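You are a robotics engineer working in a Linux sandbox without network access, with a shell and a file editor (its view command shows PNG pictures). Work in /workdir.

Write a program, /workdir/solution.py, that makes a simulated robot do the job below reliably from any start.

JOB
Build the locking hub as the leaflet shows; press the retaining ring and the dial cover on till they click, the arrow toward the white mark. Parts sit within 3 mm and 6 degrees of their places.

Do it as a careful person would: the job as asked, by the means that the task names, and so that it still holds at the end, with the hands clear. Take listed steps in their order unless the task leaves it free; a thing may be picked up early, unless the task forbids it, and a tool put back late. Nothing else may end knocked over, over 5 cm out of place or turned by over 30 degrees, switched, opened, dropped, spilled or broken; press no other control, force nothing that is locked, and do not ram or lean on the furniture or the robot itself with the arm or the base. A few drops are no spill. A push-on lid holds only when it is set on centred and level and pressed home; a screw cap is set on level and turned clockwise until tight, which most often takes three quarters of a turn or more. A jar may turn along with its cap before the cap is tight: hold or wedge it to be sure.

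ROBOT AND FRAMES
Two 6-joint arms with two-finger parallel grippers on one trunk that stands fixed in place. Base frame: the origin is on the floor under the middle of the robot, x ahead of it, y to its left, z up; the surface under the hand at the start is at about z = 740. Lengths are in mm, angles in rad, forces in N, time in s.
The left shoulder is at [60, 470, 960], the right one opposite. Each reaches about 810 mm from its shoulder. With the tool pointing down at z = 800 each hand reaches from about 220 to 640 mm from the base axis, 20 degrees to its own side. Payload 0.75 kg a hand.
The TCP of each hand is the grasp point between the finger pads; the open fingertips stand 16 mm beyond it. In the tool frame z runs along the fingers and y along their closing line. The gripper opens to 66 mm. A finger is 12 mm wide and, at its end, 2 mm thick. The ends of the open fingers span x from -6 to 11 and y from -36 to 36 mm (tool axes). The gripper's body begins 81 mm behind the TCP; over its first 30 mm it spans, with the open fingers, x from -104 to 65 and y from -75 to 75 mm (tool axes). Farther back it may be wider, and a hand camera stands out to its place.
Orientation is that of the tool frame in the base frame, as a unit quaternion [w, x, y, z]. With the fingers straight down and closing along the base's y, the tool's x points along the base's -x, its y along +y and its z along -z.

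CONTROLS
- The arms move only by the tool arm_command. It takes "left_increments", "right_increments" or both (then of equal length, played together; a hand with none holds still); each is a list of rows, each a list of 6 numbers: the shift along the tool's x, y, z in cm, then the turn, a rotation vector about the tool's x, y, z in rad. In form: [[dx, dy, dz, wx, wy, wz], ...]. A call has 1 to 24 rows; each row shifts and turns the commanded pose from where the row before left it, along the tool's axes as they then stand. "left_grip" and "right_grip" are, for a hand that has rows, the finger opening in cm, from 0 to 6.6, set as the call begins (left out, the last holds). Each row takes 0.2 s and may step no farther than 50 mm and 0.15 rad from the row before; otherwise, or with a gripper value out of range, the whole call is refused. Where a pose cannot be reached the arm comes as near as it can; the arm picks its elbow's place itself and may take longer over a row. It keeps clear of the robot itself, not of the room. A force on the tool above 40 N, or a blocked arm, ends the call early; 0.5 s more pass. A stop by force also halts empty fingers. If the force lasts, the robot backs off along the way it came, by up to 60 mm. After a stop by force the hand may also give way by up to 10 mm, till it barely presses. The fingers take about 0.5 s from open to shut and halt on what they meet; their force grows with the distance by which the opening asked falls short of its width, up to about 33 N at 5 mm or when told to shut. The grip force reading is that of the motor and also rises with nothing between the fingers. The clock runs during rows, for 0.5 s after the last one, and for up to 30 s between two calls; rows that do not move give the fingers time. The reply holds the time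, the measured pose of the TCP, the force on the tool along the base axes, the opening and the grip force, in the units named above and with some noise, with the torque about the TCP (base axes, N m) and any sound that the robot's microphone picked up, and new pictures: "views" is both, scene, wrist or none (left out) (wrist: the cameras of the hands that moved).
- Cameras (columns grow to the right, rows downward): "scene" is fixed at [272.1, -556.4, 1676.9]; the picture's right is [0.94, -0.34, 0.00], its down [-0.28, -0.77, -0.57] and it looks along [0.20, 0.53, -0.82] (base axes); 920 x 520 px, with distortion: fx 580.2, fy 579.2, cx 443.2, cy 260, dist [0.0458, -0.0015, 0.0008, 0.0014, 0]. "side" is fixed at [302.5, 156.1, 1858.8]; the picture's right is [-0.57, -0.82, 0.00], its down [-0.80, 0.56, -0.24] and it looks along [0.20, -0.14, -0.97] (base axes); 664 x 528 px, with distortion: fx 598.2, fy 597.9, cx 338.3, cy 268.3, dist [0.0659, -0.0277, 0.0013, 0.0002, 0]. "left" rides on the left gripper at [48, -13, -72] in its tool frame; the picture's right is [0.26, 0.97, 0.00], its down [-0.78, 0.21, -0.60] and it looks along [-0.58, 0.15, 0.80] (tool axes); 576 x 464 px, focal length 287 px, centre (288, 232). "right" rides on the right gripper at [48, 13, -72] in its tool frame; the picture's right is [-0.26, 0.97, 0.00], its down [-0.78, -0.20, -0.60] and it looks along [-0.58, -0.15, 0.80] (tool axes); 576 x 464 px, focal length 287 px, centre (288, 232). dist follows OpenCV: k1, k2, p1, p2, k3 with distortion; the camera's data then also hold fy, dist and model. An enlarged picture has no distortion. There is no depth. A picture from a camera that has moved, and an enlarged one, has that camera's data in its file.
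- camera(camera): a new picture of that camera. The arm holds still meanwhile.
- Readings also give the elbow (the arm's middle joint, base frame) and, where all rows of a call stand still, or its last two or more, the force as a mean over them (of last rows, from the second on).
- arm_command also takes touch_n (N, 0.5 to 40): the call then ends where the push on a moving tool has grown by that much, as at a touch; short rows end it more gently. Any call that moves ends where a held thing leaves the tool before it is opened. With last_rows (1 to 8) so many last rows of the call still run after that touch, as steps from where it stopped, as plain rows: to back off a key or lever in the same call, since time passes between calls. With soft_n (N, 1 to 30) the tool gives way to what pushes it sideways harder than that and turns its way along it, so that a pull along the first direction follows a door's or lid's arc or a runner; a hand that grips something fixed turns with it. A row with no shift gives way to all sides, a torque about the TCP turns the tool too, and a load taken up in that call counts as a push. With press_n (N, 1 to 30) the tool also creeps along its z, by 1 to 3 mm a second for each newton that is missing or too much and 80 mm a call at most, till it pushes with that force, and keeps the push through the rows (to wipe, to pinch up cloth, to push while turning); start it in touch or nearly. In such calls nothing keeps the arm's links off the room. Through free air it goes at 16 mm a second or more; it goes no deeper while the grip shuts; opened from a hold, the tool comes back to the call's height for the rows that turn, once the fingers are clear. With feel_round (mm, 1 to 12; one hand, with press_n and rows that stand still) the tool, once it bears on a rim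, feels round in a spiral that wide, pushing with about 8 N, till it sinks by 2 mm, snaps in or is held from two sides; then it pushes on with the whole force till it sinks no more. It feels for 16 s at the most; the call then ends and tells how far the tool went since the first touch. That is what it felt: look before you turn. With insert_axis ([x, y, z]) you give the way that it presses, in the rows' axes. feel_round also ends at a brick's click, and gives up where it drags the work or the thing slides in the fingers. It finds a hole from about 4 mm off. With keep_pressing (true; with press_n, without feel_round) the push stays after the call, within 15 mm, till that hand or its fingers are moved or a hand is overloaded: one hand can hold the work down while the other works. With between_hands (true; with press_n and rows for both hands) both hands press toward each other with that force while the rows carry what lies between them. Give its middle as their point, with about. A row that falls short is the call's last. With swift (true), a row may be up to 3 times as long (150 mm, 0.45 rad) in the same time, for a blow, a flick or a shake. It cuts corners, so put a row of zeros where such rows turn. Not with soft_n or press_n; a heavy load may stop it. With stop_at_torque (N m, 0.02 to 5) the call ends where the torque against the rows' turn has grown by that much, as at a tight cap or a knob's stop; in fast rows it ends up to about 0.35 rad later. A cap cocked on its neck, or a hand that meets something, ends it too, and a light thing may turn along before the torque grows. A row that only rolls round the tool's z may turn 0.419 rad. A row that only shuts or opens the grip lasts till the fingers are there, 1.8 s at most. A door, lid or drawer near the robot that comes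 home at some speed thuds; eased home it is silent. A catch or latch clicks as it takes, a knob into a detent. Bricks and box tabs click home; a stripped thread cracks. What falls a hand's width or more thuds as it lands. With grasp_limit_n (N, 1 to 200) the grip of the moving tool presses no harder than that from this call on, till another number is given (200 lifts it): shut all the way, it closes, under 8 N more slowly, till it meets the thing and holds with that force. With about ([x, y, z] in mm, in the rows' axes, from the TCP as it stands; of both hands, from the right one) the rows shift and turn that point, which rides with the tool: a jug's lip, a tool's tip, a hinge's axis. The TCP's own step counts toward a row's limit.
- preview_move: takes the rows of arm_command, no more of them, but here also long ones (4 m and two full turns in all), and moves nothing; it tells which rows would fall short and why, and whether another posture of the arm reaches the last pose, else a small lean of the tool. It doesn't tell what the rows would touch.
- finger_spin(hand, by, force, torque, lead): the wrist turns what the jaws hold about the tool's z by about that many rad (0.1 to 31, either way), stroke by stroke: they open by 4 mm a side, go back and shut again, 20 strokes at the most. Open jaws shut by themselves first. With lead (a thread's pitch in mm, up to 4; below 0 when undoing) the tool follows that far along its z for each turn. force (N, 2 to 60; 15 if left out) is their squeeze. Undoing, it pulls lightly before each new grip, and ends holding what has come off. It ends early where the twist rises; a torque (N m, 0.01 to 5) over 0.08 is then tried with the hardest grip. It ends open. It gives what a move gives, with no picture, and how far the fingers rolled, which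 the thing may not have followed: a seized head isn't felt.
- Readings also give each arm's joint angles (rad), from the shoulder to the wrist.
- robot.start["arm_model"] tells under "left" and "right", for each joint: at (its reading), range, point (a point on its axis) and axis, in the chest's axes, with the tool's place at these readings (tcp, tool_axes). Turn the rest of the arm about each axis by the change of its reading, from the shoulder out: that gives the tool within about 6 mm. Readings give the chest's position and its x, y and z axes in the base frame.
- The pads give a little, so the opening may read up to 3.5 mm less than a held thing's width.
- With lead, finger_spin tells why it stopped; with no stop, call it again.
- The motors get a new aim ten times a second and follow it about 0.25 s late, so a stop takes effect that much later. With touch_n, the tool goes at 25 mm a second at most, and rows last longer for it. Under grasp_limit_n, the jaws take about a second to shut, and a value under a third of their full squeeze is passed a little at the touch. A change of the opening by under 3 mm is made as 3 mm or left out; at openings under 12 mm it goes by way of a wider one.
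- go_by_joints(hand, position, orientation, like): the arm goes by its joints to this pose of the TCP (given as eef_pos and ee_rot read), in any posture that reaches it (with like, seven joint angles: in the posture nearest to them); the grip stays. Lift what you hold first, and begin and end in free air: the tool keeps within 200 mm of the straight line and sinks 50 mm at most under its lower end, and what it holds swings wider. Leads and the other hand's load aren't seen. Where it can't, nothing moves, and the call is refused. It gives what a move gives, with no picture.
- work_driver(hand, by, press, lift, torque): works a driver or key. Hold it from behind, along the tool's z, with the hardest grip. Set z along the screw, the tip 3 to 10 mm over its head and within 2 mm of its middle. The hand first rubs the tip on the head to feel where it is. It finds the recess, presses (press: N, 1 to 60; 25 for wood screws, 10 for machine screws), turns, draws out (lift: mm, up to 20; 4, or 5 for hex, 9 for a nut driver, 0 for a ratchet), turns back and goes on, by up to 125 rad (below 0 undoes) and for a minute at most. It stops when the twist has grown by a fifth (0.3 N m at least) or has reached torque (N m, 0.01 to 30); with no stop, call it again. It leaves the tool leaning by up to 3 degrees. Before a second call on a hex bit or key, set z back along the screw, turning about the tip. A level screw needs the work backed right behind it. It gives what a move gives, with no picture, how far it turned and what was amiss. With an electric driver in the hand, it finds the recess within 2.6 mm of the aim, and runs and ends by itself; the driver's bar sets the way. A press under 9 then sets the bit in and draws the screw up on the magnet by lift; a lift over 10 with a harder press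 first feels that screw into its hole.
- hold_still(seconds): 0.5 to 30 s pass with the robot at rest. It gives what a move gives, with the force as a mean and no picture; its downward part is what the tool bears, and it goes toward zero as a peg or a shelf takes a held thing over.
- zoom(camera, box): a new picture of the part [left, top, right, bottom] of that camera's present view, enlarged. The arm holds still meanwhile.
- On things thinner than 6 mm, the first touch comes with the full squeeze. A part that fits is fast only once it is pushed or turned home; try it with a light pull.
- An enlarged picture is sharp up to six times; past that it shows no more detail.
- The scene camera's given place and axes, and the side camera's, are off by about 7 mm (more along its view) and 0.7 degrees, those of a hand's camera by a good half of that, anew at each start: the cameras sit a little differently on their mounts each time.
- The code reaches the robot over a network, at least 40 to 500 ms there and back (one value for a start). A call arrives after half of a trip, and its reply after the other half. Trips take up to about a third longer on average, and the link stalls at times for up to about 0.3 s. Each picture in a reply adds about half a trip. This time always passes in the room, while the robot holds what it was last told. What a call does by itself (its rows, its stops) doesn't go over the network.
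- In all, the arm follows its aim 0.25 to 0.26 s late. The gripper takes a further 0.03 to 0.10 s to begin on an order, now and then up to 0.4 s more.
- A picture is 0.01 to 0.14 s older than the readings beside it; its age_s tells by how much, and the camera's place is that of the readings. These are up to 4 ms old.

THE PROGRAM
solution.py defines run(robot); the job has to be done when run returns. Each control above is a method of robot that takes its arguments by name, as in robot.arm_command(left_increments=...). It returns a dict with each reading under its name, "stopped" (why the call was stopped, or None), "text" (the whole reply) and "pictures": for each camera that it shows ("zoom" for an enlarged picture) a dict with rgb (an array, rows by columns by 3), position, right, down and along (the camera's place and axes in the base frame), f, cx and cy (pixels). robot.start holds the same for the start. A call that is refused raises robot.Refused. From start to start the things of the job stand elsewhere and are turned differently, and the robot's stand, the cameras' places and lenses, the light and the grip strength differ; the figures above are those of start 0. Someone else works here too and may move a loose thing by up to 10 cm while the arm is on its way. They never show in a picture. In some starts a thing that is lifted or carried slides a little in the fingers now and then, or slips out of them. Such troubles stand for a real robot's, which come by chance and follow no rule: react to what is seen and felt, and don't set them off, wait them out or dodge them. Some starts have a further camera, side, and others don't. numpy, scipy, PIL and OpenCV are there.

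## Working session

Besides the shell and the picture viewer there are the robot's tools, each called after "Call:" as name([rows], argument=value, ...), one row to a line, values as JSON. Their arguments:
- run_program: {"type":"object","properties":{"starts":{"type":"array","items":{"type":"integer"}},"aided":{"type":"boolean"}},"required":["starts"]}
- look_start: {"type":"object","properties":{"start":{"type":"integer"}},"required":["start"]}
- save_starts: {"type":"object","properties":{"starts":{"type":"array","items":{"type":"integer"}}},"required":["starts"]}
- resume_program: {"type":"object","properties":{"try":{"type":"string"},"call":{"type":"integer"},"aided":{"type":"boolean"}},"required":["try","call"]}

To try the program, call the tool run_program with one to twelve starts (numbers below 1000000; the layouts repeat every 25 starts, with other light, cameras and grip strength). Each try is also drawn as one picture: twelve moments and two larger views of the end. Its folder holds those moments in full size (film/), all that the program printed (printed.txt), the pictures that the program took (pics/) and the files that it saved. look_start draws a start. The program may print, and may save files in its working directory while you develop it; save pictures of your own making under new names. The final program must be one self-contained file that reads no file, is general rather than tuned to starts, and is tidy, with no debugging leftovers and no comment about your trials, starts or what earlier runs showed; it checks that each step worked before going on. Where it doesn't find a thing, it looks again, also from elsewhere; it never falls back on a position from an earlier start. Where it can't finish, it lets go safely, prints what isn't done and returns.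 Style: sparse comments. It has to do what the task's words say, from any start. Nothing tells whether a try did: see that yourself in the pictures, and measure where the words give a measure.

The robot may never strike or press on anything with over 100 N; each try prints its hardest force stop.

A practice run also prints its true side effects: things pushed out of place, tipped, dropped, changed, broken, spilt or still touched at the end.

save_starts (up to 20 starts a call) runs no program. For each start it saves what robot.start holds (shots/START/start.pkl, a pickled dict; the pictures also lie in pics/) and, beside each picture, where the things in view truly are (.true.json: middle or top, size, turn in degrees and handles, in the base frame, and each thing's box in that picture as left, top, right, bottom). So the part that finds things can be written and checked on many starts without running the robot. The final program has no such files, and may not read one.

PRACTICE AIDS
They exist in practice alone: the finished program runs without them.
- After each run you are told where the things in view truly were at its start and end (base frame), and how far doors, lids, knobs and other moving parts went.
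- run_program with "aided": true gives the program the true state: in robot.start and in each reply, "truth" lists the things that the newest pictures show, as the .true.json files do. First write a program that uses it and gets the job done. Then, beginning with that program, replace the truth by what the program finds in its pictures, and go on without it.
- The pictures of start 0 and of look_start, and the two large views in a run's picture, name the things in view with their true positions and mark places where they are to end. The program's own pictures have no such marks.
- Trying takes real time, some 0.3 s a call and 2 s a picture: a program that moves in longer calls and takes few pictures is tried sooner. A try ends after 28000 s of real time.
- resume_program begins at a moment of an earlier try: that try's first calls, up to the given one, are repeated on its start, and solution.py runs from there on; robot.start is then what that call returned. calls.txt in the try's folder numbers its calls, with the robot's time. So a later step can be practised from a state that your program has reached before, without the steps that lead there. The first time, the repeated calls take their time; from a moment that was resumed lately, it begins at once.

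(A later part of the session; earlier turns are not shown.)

```bash
cd /workdir/runs; awk '/fit retaining/,/does not go in/' 052_start105/log.txt | grep -v -E 'STUDDED|grip \(1\) [56]' | cut -c1-210 | head -60
```

```text
197 fit retaining ring
  197 plan (0) left lean 0 q [-0.67 -0.45  0.86  0.03  1.14  0.1 ] spot [300. 100.]
   v64 RING r50 0.85 [499.9 130.5 765.7] d [4.5 2.3 2. ] tilt [-0.9  0.3] yaw 0.3 0.3s
   v65 RING r6 0.85 [499.9 130.5 765.8] d [-0.  -0.   0.1] tilt [-0.9  0.3] yaw 0.3 0.2s
   v66 DIAL_SPRING r6 0.48 [497.2 132.1 770.2] d [-2.8  1.6  4.5] tilt [ 1.5 -2.5] yaw 0.3 0.3s
   v67 RAILS r3 0.38 [497.5 131.7 761.7] d [-1.   0.7  1.4] tilt [-0.5 -0.2] yaw 23.8 0.2s
  200 plan (0) left lean 0 q [-0.66 -0.47  0.88  0.03  1.11 -0.92] spot [300. -40.]
   v68 RING r30 0.85 [499.5 132.3 765.2] d [ 1.1  1.3 -0.1] tilt [-0.  0.] yaw 23.8 0.1s
203 pick left retaining ring 
  206 descend True 0.1,1.2,7 0.2,1.6,4 0.4,0.1,0
   v69 RING r7 0.84 [499.3 131.8 765.3] d [-0.3 -0.5  0.1] tilt [ 0.2 -0.4] yaw 23.8 0.1s
  215 descend True 0.6,0.8,12 -0.1,1.3,8 -1.3,0.4,7 -1.6,0.7,6 -0.3,-0.2,6 0.2,-0.7,6 0.6,-1.0,2 0.9,-1.0,1 0.2,0.7,-3
   v70 RING r4 0.84 [499.2 131.6 765.4] d [-0.2 -0.   0.1] tilt [0.  0.1] yaw 23.8 0.1s
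      T retaining ring [500.0, 139.0, 763.0] -65.0 0
  217 grip (1) 0 -> 38.4
      T retaining ring [501.0, 139.0, 795.0] -65.0 0
   v71 RING r4 0.86 [500.2 133.  798.6] d [0.5 0.7 0.1] tilt [ 1.3 -0.8] yaw 23.9 0.1s
219 put_down left 
      T retaining ring [304.0, -28.0, 751.0] -179.0 1
  222 descend False 0.1,1.5,30 -0.6,2.2,25 0.0,-0.3,25(F7)
      T retaining ring [304.0, -30.0, 746.0] -179.0 1
      T retaining ring [304.0, -31.0, 742.0] -179.0 0
  224 plan (0) right lean 19 q [ 1.02 -0.76  1.59  0.23  0.42 -0.48] spot None
   v72 RING r50 0.73 [302.2 -24.8 744.2] d [ 2.1 15.5 -6. ] tilt [-3. -6.] yaw -90.0 0.1s
   v73 RING r6 0.82 [301.8 -25.4 744.8] d [-0.4 -0.6  0.6] tilt [-0.  -0.2] yaw -90.0 0.1s
   v74 DIAL_SPRING r6 0.44 [302.6 -24.1 746.7] d [0.4 0.7 2.4] tilt [-10.3 -16.9] yaw -89.9 0.1s
   v75 RAILS r3 0.15 [301.8 -31.8 736.1] d [5.  3.6 0. ] tilt [0. 0.] yaw -154.6 0.2s
   v76 RETURN_SPRING r20 0.46 [342.6  -7.6 743.3] d [-10.2 -15.8  -4.8] tilt [-13.6 -18.9] yaw 1.1 0.3s
  229 plan (0) right lean 8 q [ 1.08 -0.71  1.51 -0.03  0.5   0.13] spot None
   v77 RING r30 0.78 [298.5 -30.  745.3] d [1.7 5.4 4.2] tilt [3.  5.5] yaw -154.6 0.1s
232 pick right retaining ring 
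  236 descend True -0.7,0.2,8 -1.4,-0.6,4 -1.5,-0.4,2 -0.9,0.3,1
   v78 RING r7 0.76 [301.2 -25.8 746. ] d [ 0.3 -0.2 -0.4] tilt [0.1 0.2] yaw -154.6 0.1s
  242 descend True -1.3,0.4,12 1.0,0.5,10 1.4,1.4,8 0.8,0.4,6 -0.8,-0.2,2 -0.7,-0.0,-0
   v79 RING r4 0.78 [301.3 -25.8 745.9] d [ 0.1 -0.1 -0. ] tilt [0.1 0.1] yaw -154.6 0.1s
      T retaining ring [304.0, -30.0, 743.0] -179.0 0
  244 grip (1) 0 -> 38.5
      T retaining ring [304.0, -30.0, 773.0] -179.0 1
   v80 RING r4 0.82 [301.3 -25.5 777. ] d [-0.8 -0.2 -0.1] tilt [-0.  -0.5] yaw -154.6 0.1s
246 insert retaining ring
      T retaining ring [554.0, -104.0, 863.0] 156.0 1
   v81 RING r4 0.79 [ 553.7 -100.3  866.6] d [ 0.4 -0.   0.1] tilt [ 0.7 -0. ] yaw 179.9 0.1s
  248 watch (1) [ 6.3  4.  38. ] tilt [-0.7 -0.1] yaw -0.0
248 PRINT Trying again: the retaining ring does not go in.
```

```bash
cd /workdir/dev; ls; cat mk.sh; cat res.sh; cat brief.sh; cat cfg.json; wc -l src/*.py; cat ed.py
```

```text
R.pkl
a1.py
a2.py
a3.py
a4.py
base0.py
base1.py
bias.py
brief.sh
c1.py
cfg.json
covers.pkl
dbg.py
dims.py
drop.py
e.py
e10.py
e2.py
e3.py
e4.py
e5.py
e6.py
e7.py
e8.py
e9.py
ed.py
exp.py
k1.py
lib.py
m1.py
m2.py
m3.py
m4.py
m5.py
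mk.sh
mont.py
prof
prof.py
res.sh
resume.txt
src
src_bak_a
st.py
stats.py
stub.py
t1.py
t10.py
t11.py
t12.py
t13.py
t14.py
t15.py
t16.py
t17.py
t18.py
t19.py
t2.py
t20.py
t3.py
t4.py
t5.py
t6.py
t7.py
t8.py
t9.py
util.py
verb.py
vis.py
x1.py
x21.npy
x31.npy
x68.npy
x79.npy
x89.npy
x98.npy
xC.npy
#!/bin/sh
cd /workdir/dev; cat src/p*.py "$@" > ../solution.py
#!/bin/bash
# res.sh RUNPREFIX CALL
ls /workdir/runs/$1*/state_$2.pkl > /workdir/dev/resume.txt && cat /workdir/dev/resume.txt && cd /workdir/dev && ./mk.sh dbg.py
#!/bin/bash
# brief.sh RUNPREFIX [fromline]: main lines of a log
for d in /workdir/runs/$1*; do echo "== $d"; grep -E '^[0-9]+ |plan|!!|watch|see_seat|press|descend False|survey|Error|Failed|Again' $d/log.txt | sed -E 's/descend False.* ([^ ]+ [^ ]+ [^ ]+)$/descend False .. \1/' | cut -c1-${W:-150}; done
{}
   61 src/p0.py
  128 src/p1.py
  364 src/p2.py
  131 src/p3.py
  214 src/p4.py
  484 src/p5.py
 1382 total
def sub(f,a,b):
    s=open(f).read();assert s.count(a)==1,(f,a,s.count(a));open(f,'w').write(s.replace(a,b))
def cut(f,a,b,new=''):
    s=open(f).read();assert s.count(a)==1,(f,a,s.count(a));i=s.index(a);j=s.index(b,i+1) if b else len(s);open(f,'w').write(s[:i]+new+s[j:])
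```

```bash
cd /workdir/dev; cat src/p0.py src/p1.py src/p2.py
```

```text
"""Builds the locking hub. Lengths are in mm, angles in rad, poses are 4 x 4 matrices in the base frame."""
from functools import lru_cache

import cv2
import numpy as np
from numpy.linalg import inv, norm
from scipy.spatial.transform import Rotation

DEG = np.pi / 180
UP = np.array([0.0, 0.0, 1.0])
TABLE = 740.0


    """A step didn't work and is worth another try."""


class Failed(Exception):
    """The job can't be finished."""


def pose(at=(0, 0, 0), turn=(0, 0, 0)):
    m = np.eye(4)
    m[:3, :3] = cv2.Rodrigues(np.array(turn, float))[0]
    m[:3, 3] = at
    return m


def spin(angle):
    return pose(turn=(0, 0, angle))


def rotvec(m):
    return Rotation.from_matrix(m[:3, :3]).as_rotvec()


def apply(m, points):
    return np.asarray(points, float) @ m[:3, :3].T + m[:3, 3]


def raised(m, height):
    return pose((0, 0, height)) @ m


def heading(m):
    return np.arctan2(m[1, 0] - m[0, 1], m[0, 0] + m[1, 1])


def tilt(m):
    return np.arccos(np.clip(m[2, 2], -1, 1))


def level(m):
    return pose(m[:3, 3], (0, 0, heading(m)))


def between(a, b, t):
    m = a @ pose(turn=t * rotvec(inv(a) @ b))
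    m[:3, 3] = a[:3, 3] + t * (b[:3, 3] - a[:3, 3])
    return m


class Arm:
    """Kinematics and motion of one arm. Friction makes a joint trail its aim, so the aim is set ahead by that much."""

    AXES = (2, 1, 1, 0, 1, 0)
    STIFFNESS = np.array([80, 115, 150, 60, 60, 20]) * 1000.0
    FLANGE = pose(turn=(0, np.pi / 2, 0))

    def __init__(self, robot, side):
        self.robot, self.side = robot, side
        model = robot.start['arm_model'][side]
        joints = np.array(model['point']) + robot.start['chest position']
        tcp = np.array(model['tcp']) + robot.start['chest position']
        self.shoulder = joints[1]
        self.links = (0, norm(joints[3] - joints[1]), norm(joints[5] - joints[3]), 0, norm(tcp - joints[5]), 0)
        self.clicked = False
        self.read(robot.start)
        self.aim = self.q.copy()

    def forward(self, q):
        """Tool pose, Jacobian and joint places."""
        m, axes, places = pose(self.shoulder), [], []
        for axis, angle, length in zip(self.AXES, q, self.links):
            axes.append(m[:3, axis])
            places.append(m[:3, 3])
            m = m @ pose(turn=np.eye(3)[axis] * angle) @ pose((length, 0, 0))
        axes, places = np.array(axes), np.array(places)
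        return m @ self.FLANGE, np.vstack([np.cross(axes, m[:3, 3] - places).T, axes.T]), places

    def inverse(self, goal):
        """Joint angles for a tool pose; a pose that is too far gives a stretched elbow."""
        _, upper, fore, _, hand, _ = self.links
        d = goal[:3, 3] - hand * goal[:3, 2] - self.shoulder
        bend = np.arccos(np.clip((d @ d - upper ** 2 - fore ** 2) / (2 * upper * fore), -1, 1))
        waist = np.arctan2(d[1], d[0])
        pitch = -np.arctan2(d[2], norm(d[:2])) - np.arctan2(fore * np.sin(bend), upper + fore * np.cos(bend))
        w = inv(spin(waist) @ pose(turn=(0, pitch + bend, 0))) @ goal @ self.FLANGE.T
        return np.array([waist, pitch, bend, np.arctan2(w[1, 0], -w[2, 0]), np.arccos(np.clip(w[0, 0], -1, 1)),
                         np.arctan2(w[0, 1], w[0, 2])])

    def read(self, reply):
        self.reply = reply
        w, x, y, z = reply[self.side + '_ee_rot']
        self.tool = pose(reply[self.side + '_eef_pos'], Rotation.from_quat([x, y, z, w]).as_rotvec())
        self.q = self.inverse(self.tool)
        self.width = reply[self.side + '_width']
        self.force = np.array(reply[self.side + '_ft_force'])
        sounds = ' '.join(line for line in reply['text'].split('\n') if line.startswith('heard'))
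        self.clicked |= 'snap' in sounds or 'click' in sounds

    def lag(self, q, way):
        """How far the aim of each joint lies ahead of it while it moves in the given way."""
        radius = norm(self.forward(q)[2][4, :2] - self.shoulder[:2])
        lifting = 0.005 + 0.000063 * radius
        return way * np.array([0.003, 0.012 if way[1] > 0 else lifting, 0.008, 0.002, 0.006, 0.002])

    def send(self, aims, grip=None, **options):
        rows, m = [], self.forward(self.aim)[0]
        for aim in aims:
            start, goal = m, self.forward(aim)[0]
            step = inv(start) @ goal
            longest = 48 if aim[4] > 0.5 else 12  # with a straight wrist, speed reads as force
            count = int(max(norm(step[:3, 3]) / longest, norm(rotvec(step)) / 0.14)) + 1
            for i in range(1, count + 1):
                n = between(start, goal, i / count)
                step, m = inv(m) @ n, n
                rows.append(np.r_[step[:3, 3] / 10, rotvec(step)].tolist())
        if grip is not None:
            options[self.side + '_grip'] = float(np.clip(grip, 0, 66)) / 10
        self.aim = np.array(aims[-1])
        for i in range(0, len(rows), 24):
            self.read(self.robot.arm_command(**{self.side + '_increments': rows[i:i + 24]}, **options))
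            if self.reply['stopped']:
                self.aim = self.q
                break

    def follow(self, path, **options):
        """Runs through joint positions in free air; where the joints end tells where their aim lies."""
        last, way, run, aims = self.q, np.zeros(6), np.zeros(6), []
        for q in path:
            step = q - last
            now = np.where(abs(step) > 0.001, np.sign(step), way)
            run = run * (now == way) + abs(step)
            aims.append(q + np.where(now != 0, self.lag(q, now), self.aim - self.q))
            last, way = q, now
        self.send(aims, **options)
        if not self.reply['stopped']:
            lead = np.clip(self.aim - self.q, self.lag(last, -np.ones(6)), self.lag(last, np.ones(6)))
            self.aim = self.q + np.where(run > 0.02, self.lag(last, way), lead)

    def straight(self, start, goal, step=25):
        count = int(max(norm(goal[:3, 3] - start[:3, 3]), 250 * norm(rotvec(inv(start) @ goal))) / step) + 1
        return [self.inverse(between(start, goal, i / count)) for i in range(1, count + 1)]

    def line(self, *goals, step=25, **options):
        self.follow([q for a, b in zip((self.tool,) + goals, goals) for q in self.straight(a, b, step)], **options)

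    def within_reach(self, goal):
        """The pose, drawn back toward the shoulder if it lies too far."""
        d = goal[:3, 3] - self.links[4] * goal[:3, 2] - self.shoulder
        most = np.sqrt(max((self.links[1] + self.links[2] - 5) ** 2 - d[2] ** 2, 1))
        return pose((*(d[:2] * min(0, most / norm(d[:2]) - 1)), 0)) @ goal

    def steer(self, aside, down):
        """A small step down and aside. The hand swings about the wrist, whose joints have the least friction."""
        hand = self.links[4] * self.tool[:3, 2]
        turn = np.cross(UP, (*aside, 0)) / hand[2]
        step = np.linalg.solve(self.forward(self.q)[1], np.r_[aside, np.cross(turn, hand)[2] - down, turn])
        aim = self.aim + step
        aim[1] = max(aim[1], self.q[1] + 0.004)
        self.send([(self.aim + aim) / 2, aim])

    def press(self, force):
        """Sets the aim ahead so that the tool pushes straight down with about this force."""
        missing = np.array([0, 0, force]) - self.mean_force()
        self.send([self.aim - self.forward(self.q)[1][:3].T @ (missing * (0.25, 0.25, 0.8)) / self.STIFFNESS] * 4)

    def mean_force(self):
        return np.array(self.reply.get(self.side + '_mean force', self.force))

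    def grip(self, width, **options):
        self.send([self.aim], grip=width, **options)

    def facing(self, at, lean, swing=0.0):
        """Tool pose at a place, leaning away from the shoulder, with the camera on the near side."""
        d = np.subtract(at, self.shoulder)
        return pose(at, (0, 0, np.arctan2(d[1], d[0]) + swing)) @ pose(turn=(0, np.pi - lean, 0))


def circle(radius, z, at=(0, 0)):
    a = np.linspace(0, 2 * np.pi, int(8 + 2 * round(radius / 5) * 5), endpoint=False)
    c, s = np.cos(a), np.sin(a)
    return np.c_[at[0] + radius * c, at[1] + radius * s, z + 0 * a, -s, c, 0 * a, 0 * a]


def stroke(a, b, count):
    along = np.subtract(b, a)
    t = np.linspace(0, 1, count + 2)[1:-1, None]
    return np.c_[a + t * along, np.tile(along / norm(along), (count, 1)), 0 * t]


def polyline(corners, z, count):
    return np.vstack([stroke((*a, z), (*b, z), count) for a, b in zip(corners, corners[1:])])


def toothed(root, tip, width, count, phase=0.0):
    h = width / 2
    foot, edge = np.sqrt(root ** 2 - h ** 2), np.arcsin(h / root)
    a = np.linspace(edge, 2 * np.pi / count - edge, 2 + 36 // count)[1:-1]
    tooth = np.vstack([polyline([(foot, -h), (tip, -h), (tip, h), (foot, h)], 0, 3),
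                       np.c_[root * np.cos(a), root * np.sin(a), 0 * a, -np.sin(a), np.cos(a), 0 * a, 0 * a]])
    turns = [spin(phase + 2 * np.pi * k / count) for k in range(count)]
    return np.vstack([np.c_[apply(m, tooth[:, :3]), apply(m, tooth[:, 3:6]), tooth[:, 6]] for m in turns])


def bevelled(wall, size):
    """The top edge of a wall with a chamfer; the size is below zero for the wall of a hole."""
    outward = np.cross(wall[:, 3:6], UP)
    return np.c_[wall[:, :3] - size * outward, wall[:, 3:6] * np.sign(size), np.full(len(wall), abs(size))]


def around(radius, count, phase=0.0):
    return [(radius * np.cos(a), radius * np.sin(a)) for a in phase + np.arange(count) * 2 * np.pi / count]


# Colours beside that of the table: log(red / green) and log(blue / green), and how much these vary.
GREY = (-0.12, 0.2), (0.07, 0.09)
BRASS = (0.03, -0.15), (0.25, 0.45)
GREEN = (-0.6, -0.24), (0.25, 0.2)
YELLOW = (0, -0.75), (0.12, 0.3)
RED = (1, 0.15), (0.4, 0.25)


class Shape:
    """Edges (point, tangent, chamfer) and a body of upright tubes (x, y, inner, outer, bottom, top).

    z = 0 is the top face, and the shape looks the same after a turn by its period."""

    def __init__(self, edges, tubes, period=0.0, tint=GREY):
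        self.edges = np.vstack(edges)
        self.tubes = np.array(tubes, float)
        self.period, self.tint = period, np.array(tint)
        self.height = -self.tubes[:, 4].min()
        self.radius = (norm(self.tubes[:, :2], axis=1) + self.tubes[:, 3]).max()

    def hull(self, place, margin=0.0):
        """Points round the body."""
        heights = -self.height, self.tubes[:, 5].max()
        return apply(place, [(x, y, z) for x, y in around(self.radius + margin, 12) for z in heights])

    def hides(self, place, points, eye, margin):
        """Which points lie behind the body, seen from the eye."""
        p, e = apply(inv(place), points)[:, None], apply(inv(place), eye)
        ray = e - p
        inner, outer, bottom, top = self.tubes[:, 2:].T
        first = np.maximum((bottom - margin - p[..., 2]) / ray[..., 2], 0)
        last = (top + margin - p[..., 2]) / ray[..., 2]
        start, run = p[..., :2] - self.tubes[:, :2], ray[..., :2]
        nearest = np.clip(-(start * run).sum(2) / (run * run).sum(2), first, last)
        a, b, c = (norm(start + t[..., None] * run, axis=2) for t in (first, last, nearest))
        return ((last > first) & (c < outer + margin) & (np.maximum(a, b) > inner - margin)).any(1)


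def annulus(inner, outer, height, tint, inner_chamfer=0.1, outer_chamfer=0.1, foot=0.0):
    return Shape([bevelled(circle(outer, 0), outer_chamfer), bevelled(circle(inner, 0), -inner_chamfer),
                  circle(outer, foot + outer_chamfer - height), circle(inner, foot + inner_chamfer - height)],
                 [(0, 0, inner, outer, -height, 0)], tint=tint)


STUDS = around(81.1, 8, 22.5 * DEG)
HUB = Shape([bevelled(circle(50, 0), 0.85), bevelled(toothed(37.9, 43.45, 13, 6, 30 * DEG), -0.85), circle(50, -32.2),
             bevelled(circle(12.7, 3.5), 1.1)], [(0, 0, 37.9, 50, -33, 0), (0, 0, 0, 12.7, -33, 3.5)], 60 * DEG)
STUD_EDGES = np.vstack([bevelled(circle(6.8, -23, at), 1.8) for at in STUDS])
STUDDED_HUB = Shape([HUB.edges, STUD_EDGES], [*HUB.tubes] + [(x, y, 0, 6.8, -56, -24) for x, y in STUDS], np.pi)
COVERED_HUB = Shape([STUD_EDGES, circle(50, -32.2), circle(96.6, -55.7)], STUDDED_HUB.tubes, np.pi)
WASHER = annulus(16.25, 27, 4, BRASS, 0.8)
GEAR = Shape([bevelled(toothed(22.25, 25.85, 5.1, 12), 0.7), bevelled(toothed(13.2, 15.9, 7.1, 6), -0.7)],
             [(0, 0, 13, 25.5, -26, 0)], 60 * DEG)
RING = annulus(13.1, 20, 5, BRASS, 0.8, 0.3)
RETURN_SPRING = annulus(29, 31.5, 14, GREEN, foot=0.8)
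CLUTCH = Shape([bevelled(toothed(37.25, 42.5, 11.65, 6), 0.7), bevelled(toothed(22.75, 26.35, 6.5, 12), -0.7)],
               [(0, 0, 22.7, 37.3, -12, 0)] + [(x, y, 0, 6.2, -12, 0) for x, y in around(37.5, 6)], 60 * DEG)
CUP = Shape([bevelled(circle(31, 0), 0.5), circle(31, -15.2), bevelled(circle(11.9, 10.3), 1.5)],
            [(0, 0, 0, 31, -16, 0), (0, 0, 0, 11.9, 0, 9)])
DIAL_SPRING = annulus(13, 15, 12, YELLOW, foot=0.6)
DIAL = Shape([polyline([(26.1, 6.2), (-26.1, 6.2), (-26.1, -6.2), (26.1, -6.2), (26.1, 6.2)], 18.1, 10),
              polyline([(8, 5), (8, -5), (22.5, 0), (8, 5)], 18.1, 7)],
             [(x, 0, 0, 6.4, 0, 18) for x in range(-21, 22, 7)], 2 * np.pi)
COVER = Shape([circle(46, 0), circle(50, -3), circle(50, -26.8), circle(27.7, 0.3), DIAL.edges],
              [(0, 0, 0, 50, -27, -3), (0, 0, 0, 46, -4, 0), (0, 0, 0, 27.3, 0, 3), (0, 0, 0, 37, -34, -27),
               *DIAL.tubes], np.pi, RED)
RAILS = Shape([bevelled(polyline([(-30, y - 4), (30, y - 4), (30, y + 4), (-30, y + 4), (-30, y - 4)], 0, 12), 0.8)
               for y in (-13, 13)],
              [(x, y, 0, 4, -10, 0) for x in range(-26, 27, 13) for y in (-13, 13)], np.pi)


def finger(side, width, depth):
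    """Corners of a finger's section at a depth behind its tip, in the tool frame."""
    return [(x, side * (width / 2 + y), 16 - depth) for x in (-1.45 - 0.326 * depth, 8.1 + 0.2 * depth)
            for y in (0, 2 + 0.45 * depth)]


class View:
    """A picture with its camera; finds shapes in it by their edges."""

    def __init__(self, picture, correction=np.eye(4), table=None):
        self.image = picture['rgb'].astype(np.float32)
        axes = np.c_[picture['right'], picture['down'], picture['along']]
        self.camera = correction @ pose(picture['position'], rotvec(axes))
        self.focal = np.array([picture['f'], picture.get('fy', picture['f'])])
        self.centre = np.array([picture['cx'], picture['cy']]) - 0.5
        self.distortion = picture.get('dist')
        self.clear = np.ones(self.image.shape[:2], np.uint8)
        self.table, self.cache = table, {}

    @property
    def eye(self):
        return self.camera[:3, 3]

    def project(self, points):
        c = (points - self.eye) @ self.camera[:3, :3]
        xy = np.clip(c[..., :2] / np.maximum(c[..., 2:], 1), -9, 9)
        if self.distortion is not None:
            r2 = np.minimum((xy ** 2).sum(-1, keepdims=True), 1.5)
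            xy = xy * (1 + self.distortion[0] * r2 + self.distortion[1] * r2 ** 2)
        return xy * self.focal + self.centre

    def sample(self, image, pixels):
        pixels = pixels.astype(np.float32)
        return cv2.remap(image, pixels.reshape(len(pixels), -1, 2), None, cv2.INTER_LINEAR,
                         borderMode=cv2.BORDER_REPLICATE).reshape(pixels.shape[:-1] + image.shape[2:])

    def open_at(self, pixels):
        size = np.array(self.clear.shape[::-1])
        inside = ((pixels > 2) & (pixels < size - 3)).all(-1)
        u, v = np.moveaxis(np.clip(pixels, 0, size - 1).astype(int), -1, 0)
        return inside & (self.clear[v, u] > 0)

    def box(self, points):
        """A box for an enlarged picture that holds the points."""
        size = np.array(self.clear.shape[::-1])
        pixels = np.clip(self.project(np.asarray(points)), 0, size)
        half = size / 2 * np.clip((np.ptp(pixels, axis=0) / size).max(), 0.17, 1)
        middle = np.clip((pixels.max(0) + pixels.min(0)) / 2, half, size - half)
        return [int(x) for x in (*(middle - half), *(middle + half))]

    def mask_fingers(self, hand, width):
        for side in (-1, 1):
            corners = self.project(apply(hand, finger(side, width, -1) + finger(side, width, 70)))
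            hull = cv2.convexHull(corners.astype(np.int32))
            cv2.fillConvexPoly(self.clear, hull, 0)
            cv2.polylines(self.clear, [hull], True, 0, int(self.focal[0] / 40) + 1)

    def shown(self, shape, place, others=()):
        """The edges of a shape that are in sight."""
        points = apply(place, shape.edges[:, :3])
        seen = self.open_at(self.project(points)) & ~shape.hides(place, points, self.eye, -0.25)
        for other, at in others:
            seen &= ~other.hides(at, points, self.eye, 0.8)
        return seen

    def trace(self, edges, place):
        """Where edges lie in the picture, their normals there, and how wide their chamfers show along these."""
        points, tangents = edges[:, :3], edges[:, 3:6]
        outward = np.cross(tangents, UP)
        pixels = self.project(apply(place, points))
        along = self.project(apply(place, points + 0.1 * tangents)) - pixels
        normals = along[:, ::-1] * [1, -1] / (norm(along, axis=1, keepdims=True) + 1e-9)
        foot = self.project(apply(place, points + edges[:, 6:] * (outward - UP))) - pixels
        facing = ((apply(inv(place), self.eye) - points) * (outward + UP)).sum(1) > 0
        return pixels, normals, (foot * normals).sum(1) * facing

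    def scale(self, place):
        return self.focal[0] / norm(place[:3, 3] - self.eye)

    def blurred(self, sigma):
        octaves = round(3 * np.log2(max(sigma, 0.7) / 0.7)) / 3
        if octaves not in self.cache:
            self.cache[octaves] = cv2.GaussianBlur(self.image, (0, 0), 0.7 * 2 ** octaves)
        return self.cache[octaves]

    def likeness(self, shape, colours):
        return np.exp(-(((chroma(colours) - self.table - shape.tint[0]) / shape.tint[1]) ** 2).sum(-1) / 2)

    def colours(self, place, points):
        """The colours at those points that are in the picture."""
        pixels = self.project(apply(place, points))
        return self.sample(self.blurred(0.7), pixels)[self.open_at(pixels)]

    def has_colour(self, shape, place):
        likeness = self.likeness(shape, self.colours(place, circle(shape.tubes[0, 2:4].mean(), 0)[:, :3]))
        return likeness.sum() > 0.12 * len(likeness)

    def is_board(self, colours):
        red, blue = np.moveaxis(chroma(colours) - self.table, -1, 0)
        return (red < -0.3) & (blue > 0.5) & (colours[..., 2] > 30)

    def bare_share(self, shape, place):
        """How much of what lies close round a shape is table or parts board."""
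        points = np.vstack([circle(shape.radius + gap, -shape.height)[:, :3] for gap in (6, 13)])
        colours = self.colours(place, points[~shape.hides(place, apply(place, points), self.eye, 2)])
        return ((abs(chroma(colours) - self.table).max(-1) < 0.16) | self.is_board(colours)).sum() / (len(colours) + 1)

    def score(self, shape, place, others=()):
        """From 0 to 1: how well the picture's edges follow those of the shape."""
        edges = shape.edges[self.shown(shape, place, others)]
        if len(edges) < min(0.15 * len(shape.edges), 30):
            return 0.0
        pixels, normals, band = self.trace(edges, place)
        pixels = np.stack([pixels, pixels + band[:, None] * normals], 1)
        step = max(1.0, 0.35 * self.scale(place))
        image = self.blurred(step * 0.8)
        across, along = (((self.sample(image, pixels + step * d) - self.sample(image, pixels - step * d)) ** 2).sum(2)
                         for d in (normals[:, None], normals[:, None, ::-1] * [1, -1]))
        merit = (across - along) / (across + along + 12 ** 2)
        return merit[np.arange(len(edges)), (across + along).argmax(1)].sum() / (len(edges) + 8)

    def nearest_edges(self, pixels, normals, band, reach):
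        """Along each normal, where the clearest edge near the expected one is, and how clear it is."""
        offsets = band[:, None] / 2 + (reach + abs(band[:, None]) / 2) * np.linspace(-1, 1, 41)
        line = pixels[:, None] + offsets[..., None] * normals[:, None]
        sigma = max(reach / 7, 0.7)
        slope = norm(np.gradient(self.sample(self.blurred(sigma), line), axis=1), axis=2)
        slope *= self.open_at(line) * sigma / (offsets[:, 1:2] - offsets[:, :1])
        beyond = np.maximum(abs(offsets - band[:, None] / 2) - abs(band[:, None]) / 2, 0)
        crest = np.pad((slope[:, 1:-1] >= slope[:, 2:]) & (slope[:, 1:-1] > slope[:, :-2]), ((0, 0), (1, 1)))
        best = np.arange(len(line)), (crest * slope * np.exp(-(beyond / reach) ** 2)).argmax(1)
        return line[best], np.minimum((crest * slope)[best] / 6, 1)

    def refine(self, shape, place, spread, ranges, others=()):
        """Draws a shape onto the nearest edges. spread: how far place (x, y, z), tilt (x, y) and turn may be off."""
        prior, spread = place, np.array(spread, float)
        for reach in ranges:
            edges = shape.edges[self.shown(shape, place, others)]
            if len(edges) < 12:
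                break
            scale = self.scale(place)
            reach = max(reach * scale, 1.5)
            pixels, normals, band = self.trace(edges, place)
            targets, weight = self.nearest_edges(pixels, normals, band, reach)
            soft = max(reach / 6, 0.12 * scale, 0.3)

            def misfit(m):
                return ((targets - self.project(apply(m, edges[:, :3]))) * normals).sum(1) / soft

            for _ in range(3):
                r = misfit(place)
                jacobian = np.array([(misfit(stepped(place, d)) - r) / 1e-3 for d in np.eye(6) * 1e-3]).T * spread
                r = off_bevel(r, band / soft, max(reach / 3, 1.5) / soft)
                w = weight / (1 + (r / 2) ** 2) / 6
                off = np.r_[place[:3, 3] - prior[:3, 3], rotvec(place @ inv(prior))] / np.maximum(spread, 1e-9)
                step = np.linalg.solve(jacobian.T * w @ jacobian + np.eye(6), jacobian.T * w @ r + off * (spread > 0))
                place = stepped(place, -step * spread)
        return place

    def locate(self, shape, guess, reach, spread, others=(), turn=None, heights=(0,)):
        """The best place of a shape near a guess, and its score."""
        best = 0.0, guess
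        spread = (*spread[:3], spread[3], spread[3], 0.1 * (shape.period > 0))
        for cell in np.unique(np.maximum((0.7, 1.5), max(0.8 / self.scale(guess), reach / 70))):
            for height in heights:
                for place in self.search(shape, raised(guess, height), reach, cell, others, turn):
                    place = self.refine(shape, place, spread, (3.5 * cell, 2.5 * cell, 1.7 * cell), others)
                    if self.score(shape, place, others) > max(best[0] - 0.25, 0.15):
                        place = self.refine(shape, place, spread, (1.5, 1, 0.7, 0.5, 0.4), others)
                        best = max(best, (self.score(shape, place, others), place), key=lambda found: found[0])
                if best[0] > 0.7:
                    return best
        return best

    def plan(self, centre, reach, cell):
        """The picture as seen from above on the level plane through a centre, and where it is known."""
        x, y = (np.arange(-int(r / cell), int(r / cell) + 1) * cell for r in reach)
        pixels = self.project(centre + np.stack(np.broadcast_arrays(x[:, None], y, 0), -1))
        image = self.blurred(0.4 * cell * self.scale(pose(centre)))
        return self.sample(image, pixels), self.open_at(pixels)

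    def scan(self, shape, centre, reach, cell=1.5):
        """Places in a wide level field that have the round outline and the colour of a shape, the likeliest first."""
        image, known = self.plan(centre, np.add(reach, shape.radius), cell)
        span = np.arange(-int(shape.radius / cell) - 2, int(shape.radius / cell) + 3) * cell
        z = span[:, None] + 1j * span
        walls = shape.tubes[0, 2:4]
        outline = sum(np.exp(-((abs(z) - radius) / cell) ** 2) for radius in walls if radius)
        face = np.exp(-((abs(z) - walls.mean()) / cell) ** 2)
        outline = outline / outline.sum() * np.exp(2j * np.angle(z))
        field = direction_field(image, known)
        fit = cv2.filter2D(field[..., 0], -1, outline.real) + cv2.filter2D(field[..., 1], -1, outline.imag)
        fit *= cv2.filter2D(cv2.dilate(self.likeness(shape, image) * known, np.ones((3, 3))), -1, face / face.sum())
        middle = (np.array(fit.shape) - 1) / 2
        return [(fit[peak], pose(centre + (*(cell * (peak - middle)), 0)))
                for peak in peaks(fit, 12, 21) if fit[peak] > 0.04]

    def search(self, shape, place, reach, cell, others=(), turn=None):
        """The likeliest places of a shape within reach of a guess, shifted level and turned."""
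        count = int(reach / cell)
        rim = int((shape.radius + 1.5 * shape.height) / cell) + 2
        image, known = self.plan(place[:3, 3], [(count + rim + 0.5) * cell] * 2, cell)
        field = direction_field(image, known)
        step = 2 * cell / shape.radius
        turn = shape.period / 2 if turn is None else min(turn, shape.period / 2)
        best, angles = np.full((2 * count + 1,) * 2, -1.0), np.zeros((2 * count + 1,) * 2)
        for angle in np.arange(-int(turn / step), int(turn / step) + 1) * step:
            m = place @ spin(angle)
            edges = shape.edges[self.shown(shape, m, others)]
            a, b = (apply(m, edges[:, :3] + ahead * edges[:, 3:6]) - self.eye for ahead in (0, 0.1))
            a, b = ((v * (place[2, 3] - self.eye[2]) / v[:, 2:] + self.eye - place[:3, 3])[:, :2] for v in (a, b))
            total = np.zeros(best.shape, np.float32)
            cells = np.clip(np.round(a / cell).astype(int) + rim, 0, 2 * rim)
            for (i, j), twice in zip(cells, 2 * np.arctan2(*(b - a).T[::-1])):
                window = field[i:i + 2 * count + 1, j:j + 2 * count + 1]
                total -= window @ np.float32([np.cos(twice), np.sin(twice)])
            total /= len(edges) + 8
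            angles[total > best], best = angle, np.maximum(best, total)
        return [pose(((i - count) * cell, (j - count) * cell, 0)) @ place @ spin(angles[i, j])
                for i, j in peaks(best, 3, 5)]


def chroma(colours):
    logs = np.log(colours + 8)
    return logs[..., ::2] - logs[..., 1:2]


def table_colour(picture):
    image, known = View(picture).plan(np.array([500, -100, TABLE]), (220, 480), 5)
    return chroma(np.median(image[known & (image[..., 0] > 1.1 * image[..., 2]) & (image[..., 0] > 50)], axis=0))


def off_bevel(offset, band, blur):
    """Offsets from the nearer edge of a chamfer, or from its middle where the two blur into one."""
    nearer = np.where(abs(offset - band) < abs(offset), offset - band, offset)
    return np.where(abs(band) > blur, nearer, offset - band / 2)


def stepped(place, step):
    m = pose(turn=step[3:]) @ place
    m[:3, 3] = place[:3, 3] + step[:3]
    return m


def direction_field(image, known):
    """Per cell, the doubled angle of the colour gradient as a vector that is long at clear edges."""
    gx, gy = cv2.Sobel(image, -1, 0, 1) / 4, cv2.Sobel(image, -1, 1, 0) / 4
    xx, yy, xy = (gx * gx).sum(2), (gy * gy).sum(2), (gx * gy).sum(2)
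    known = cv2.erode(known.astype(np.uint8), np.ones((3, 3)))
    return cv2.GaussianBlur(np.dstack([xx - yy, 2 * xy]) * (known / (xx + yy + 20 ** 2))[..., None], (0, 0), 0.8)


def peaks(values, keep, apart):
    i, j = np.nonzero(values >= cv2.dilate(values, np.ones((apart, apart))))
    return [(i[k], j[k]) for k in np.argsort(-values[i, j])[:keep]]
```

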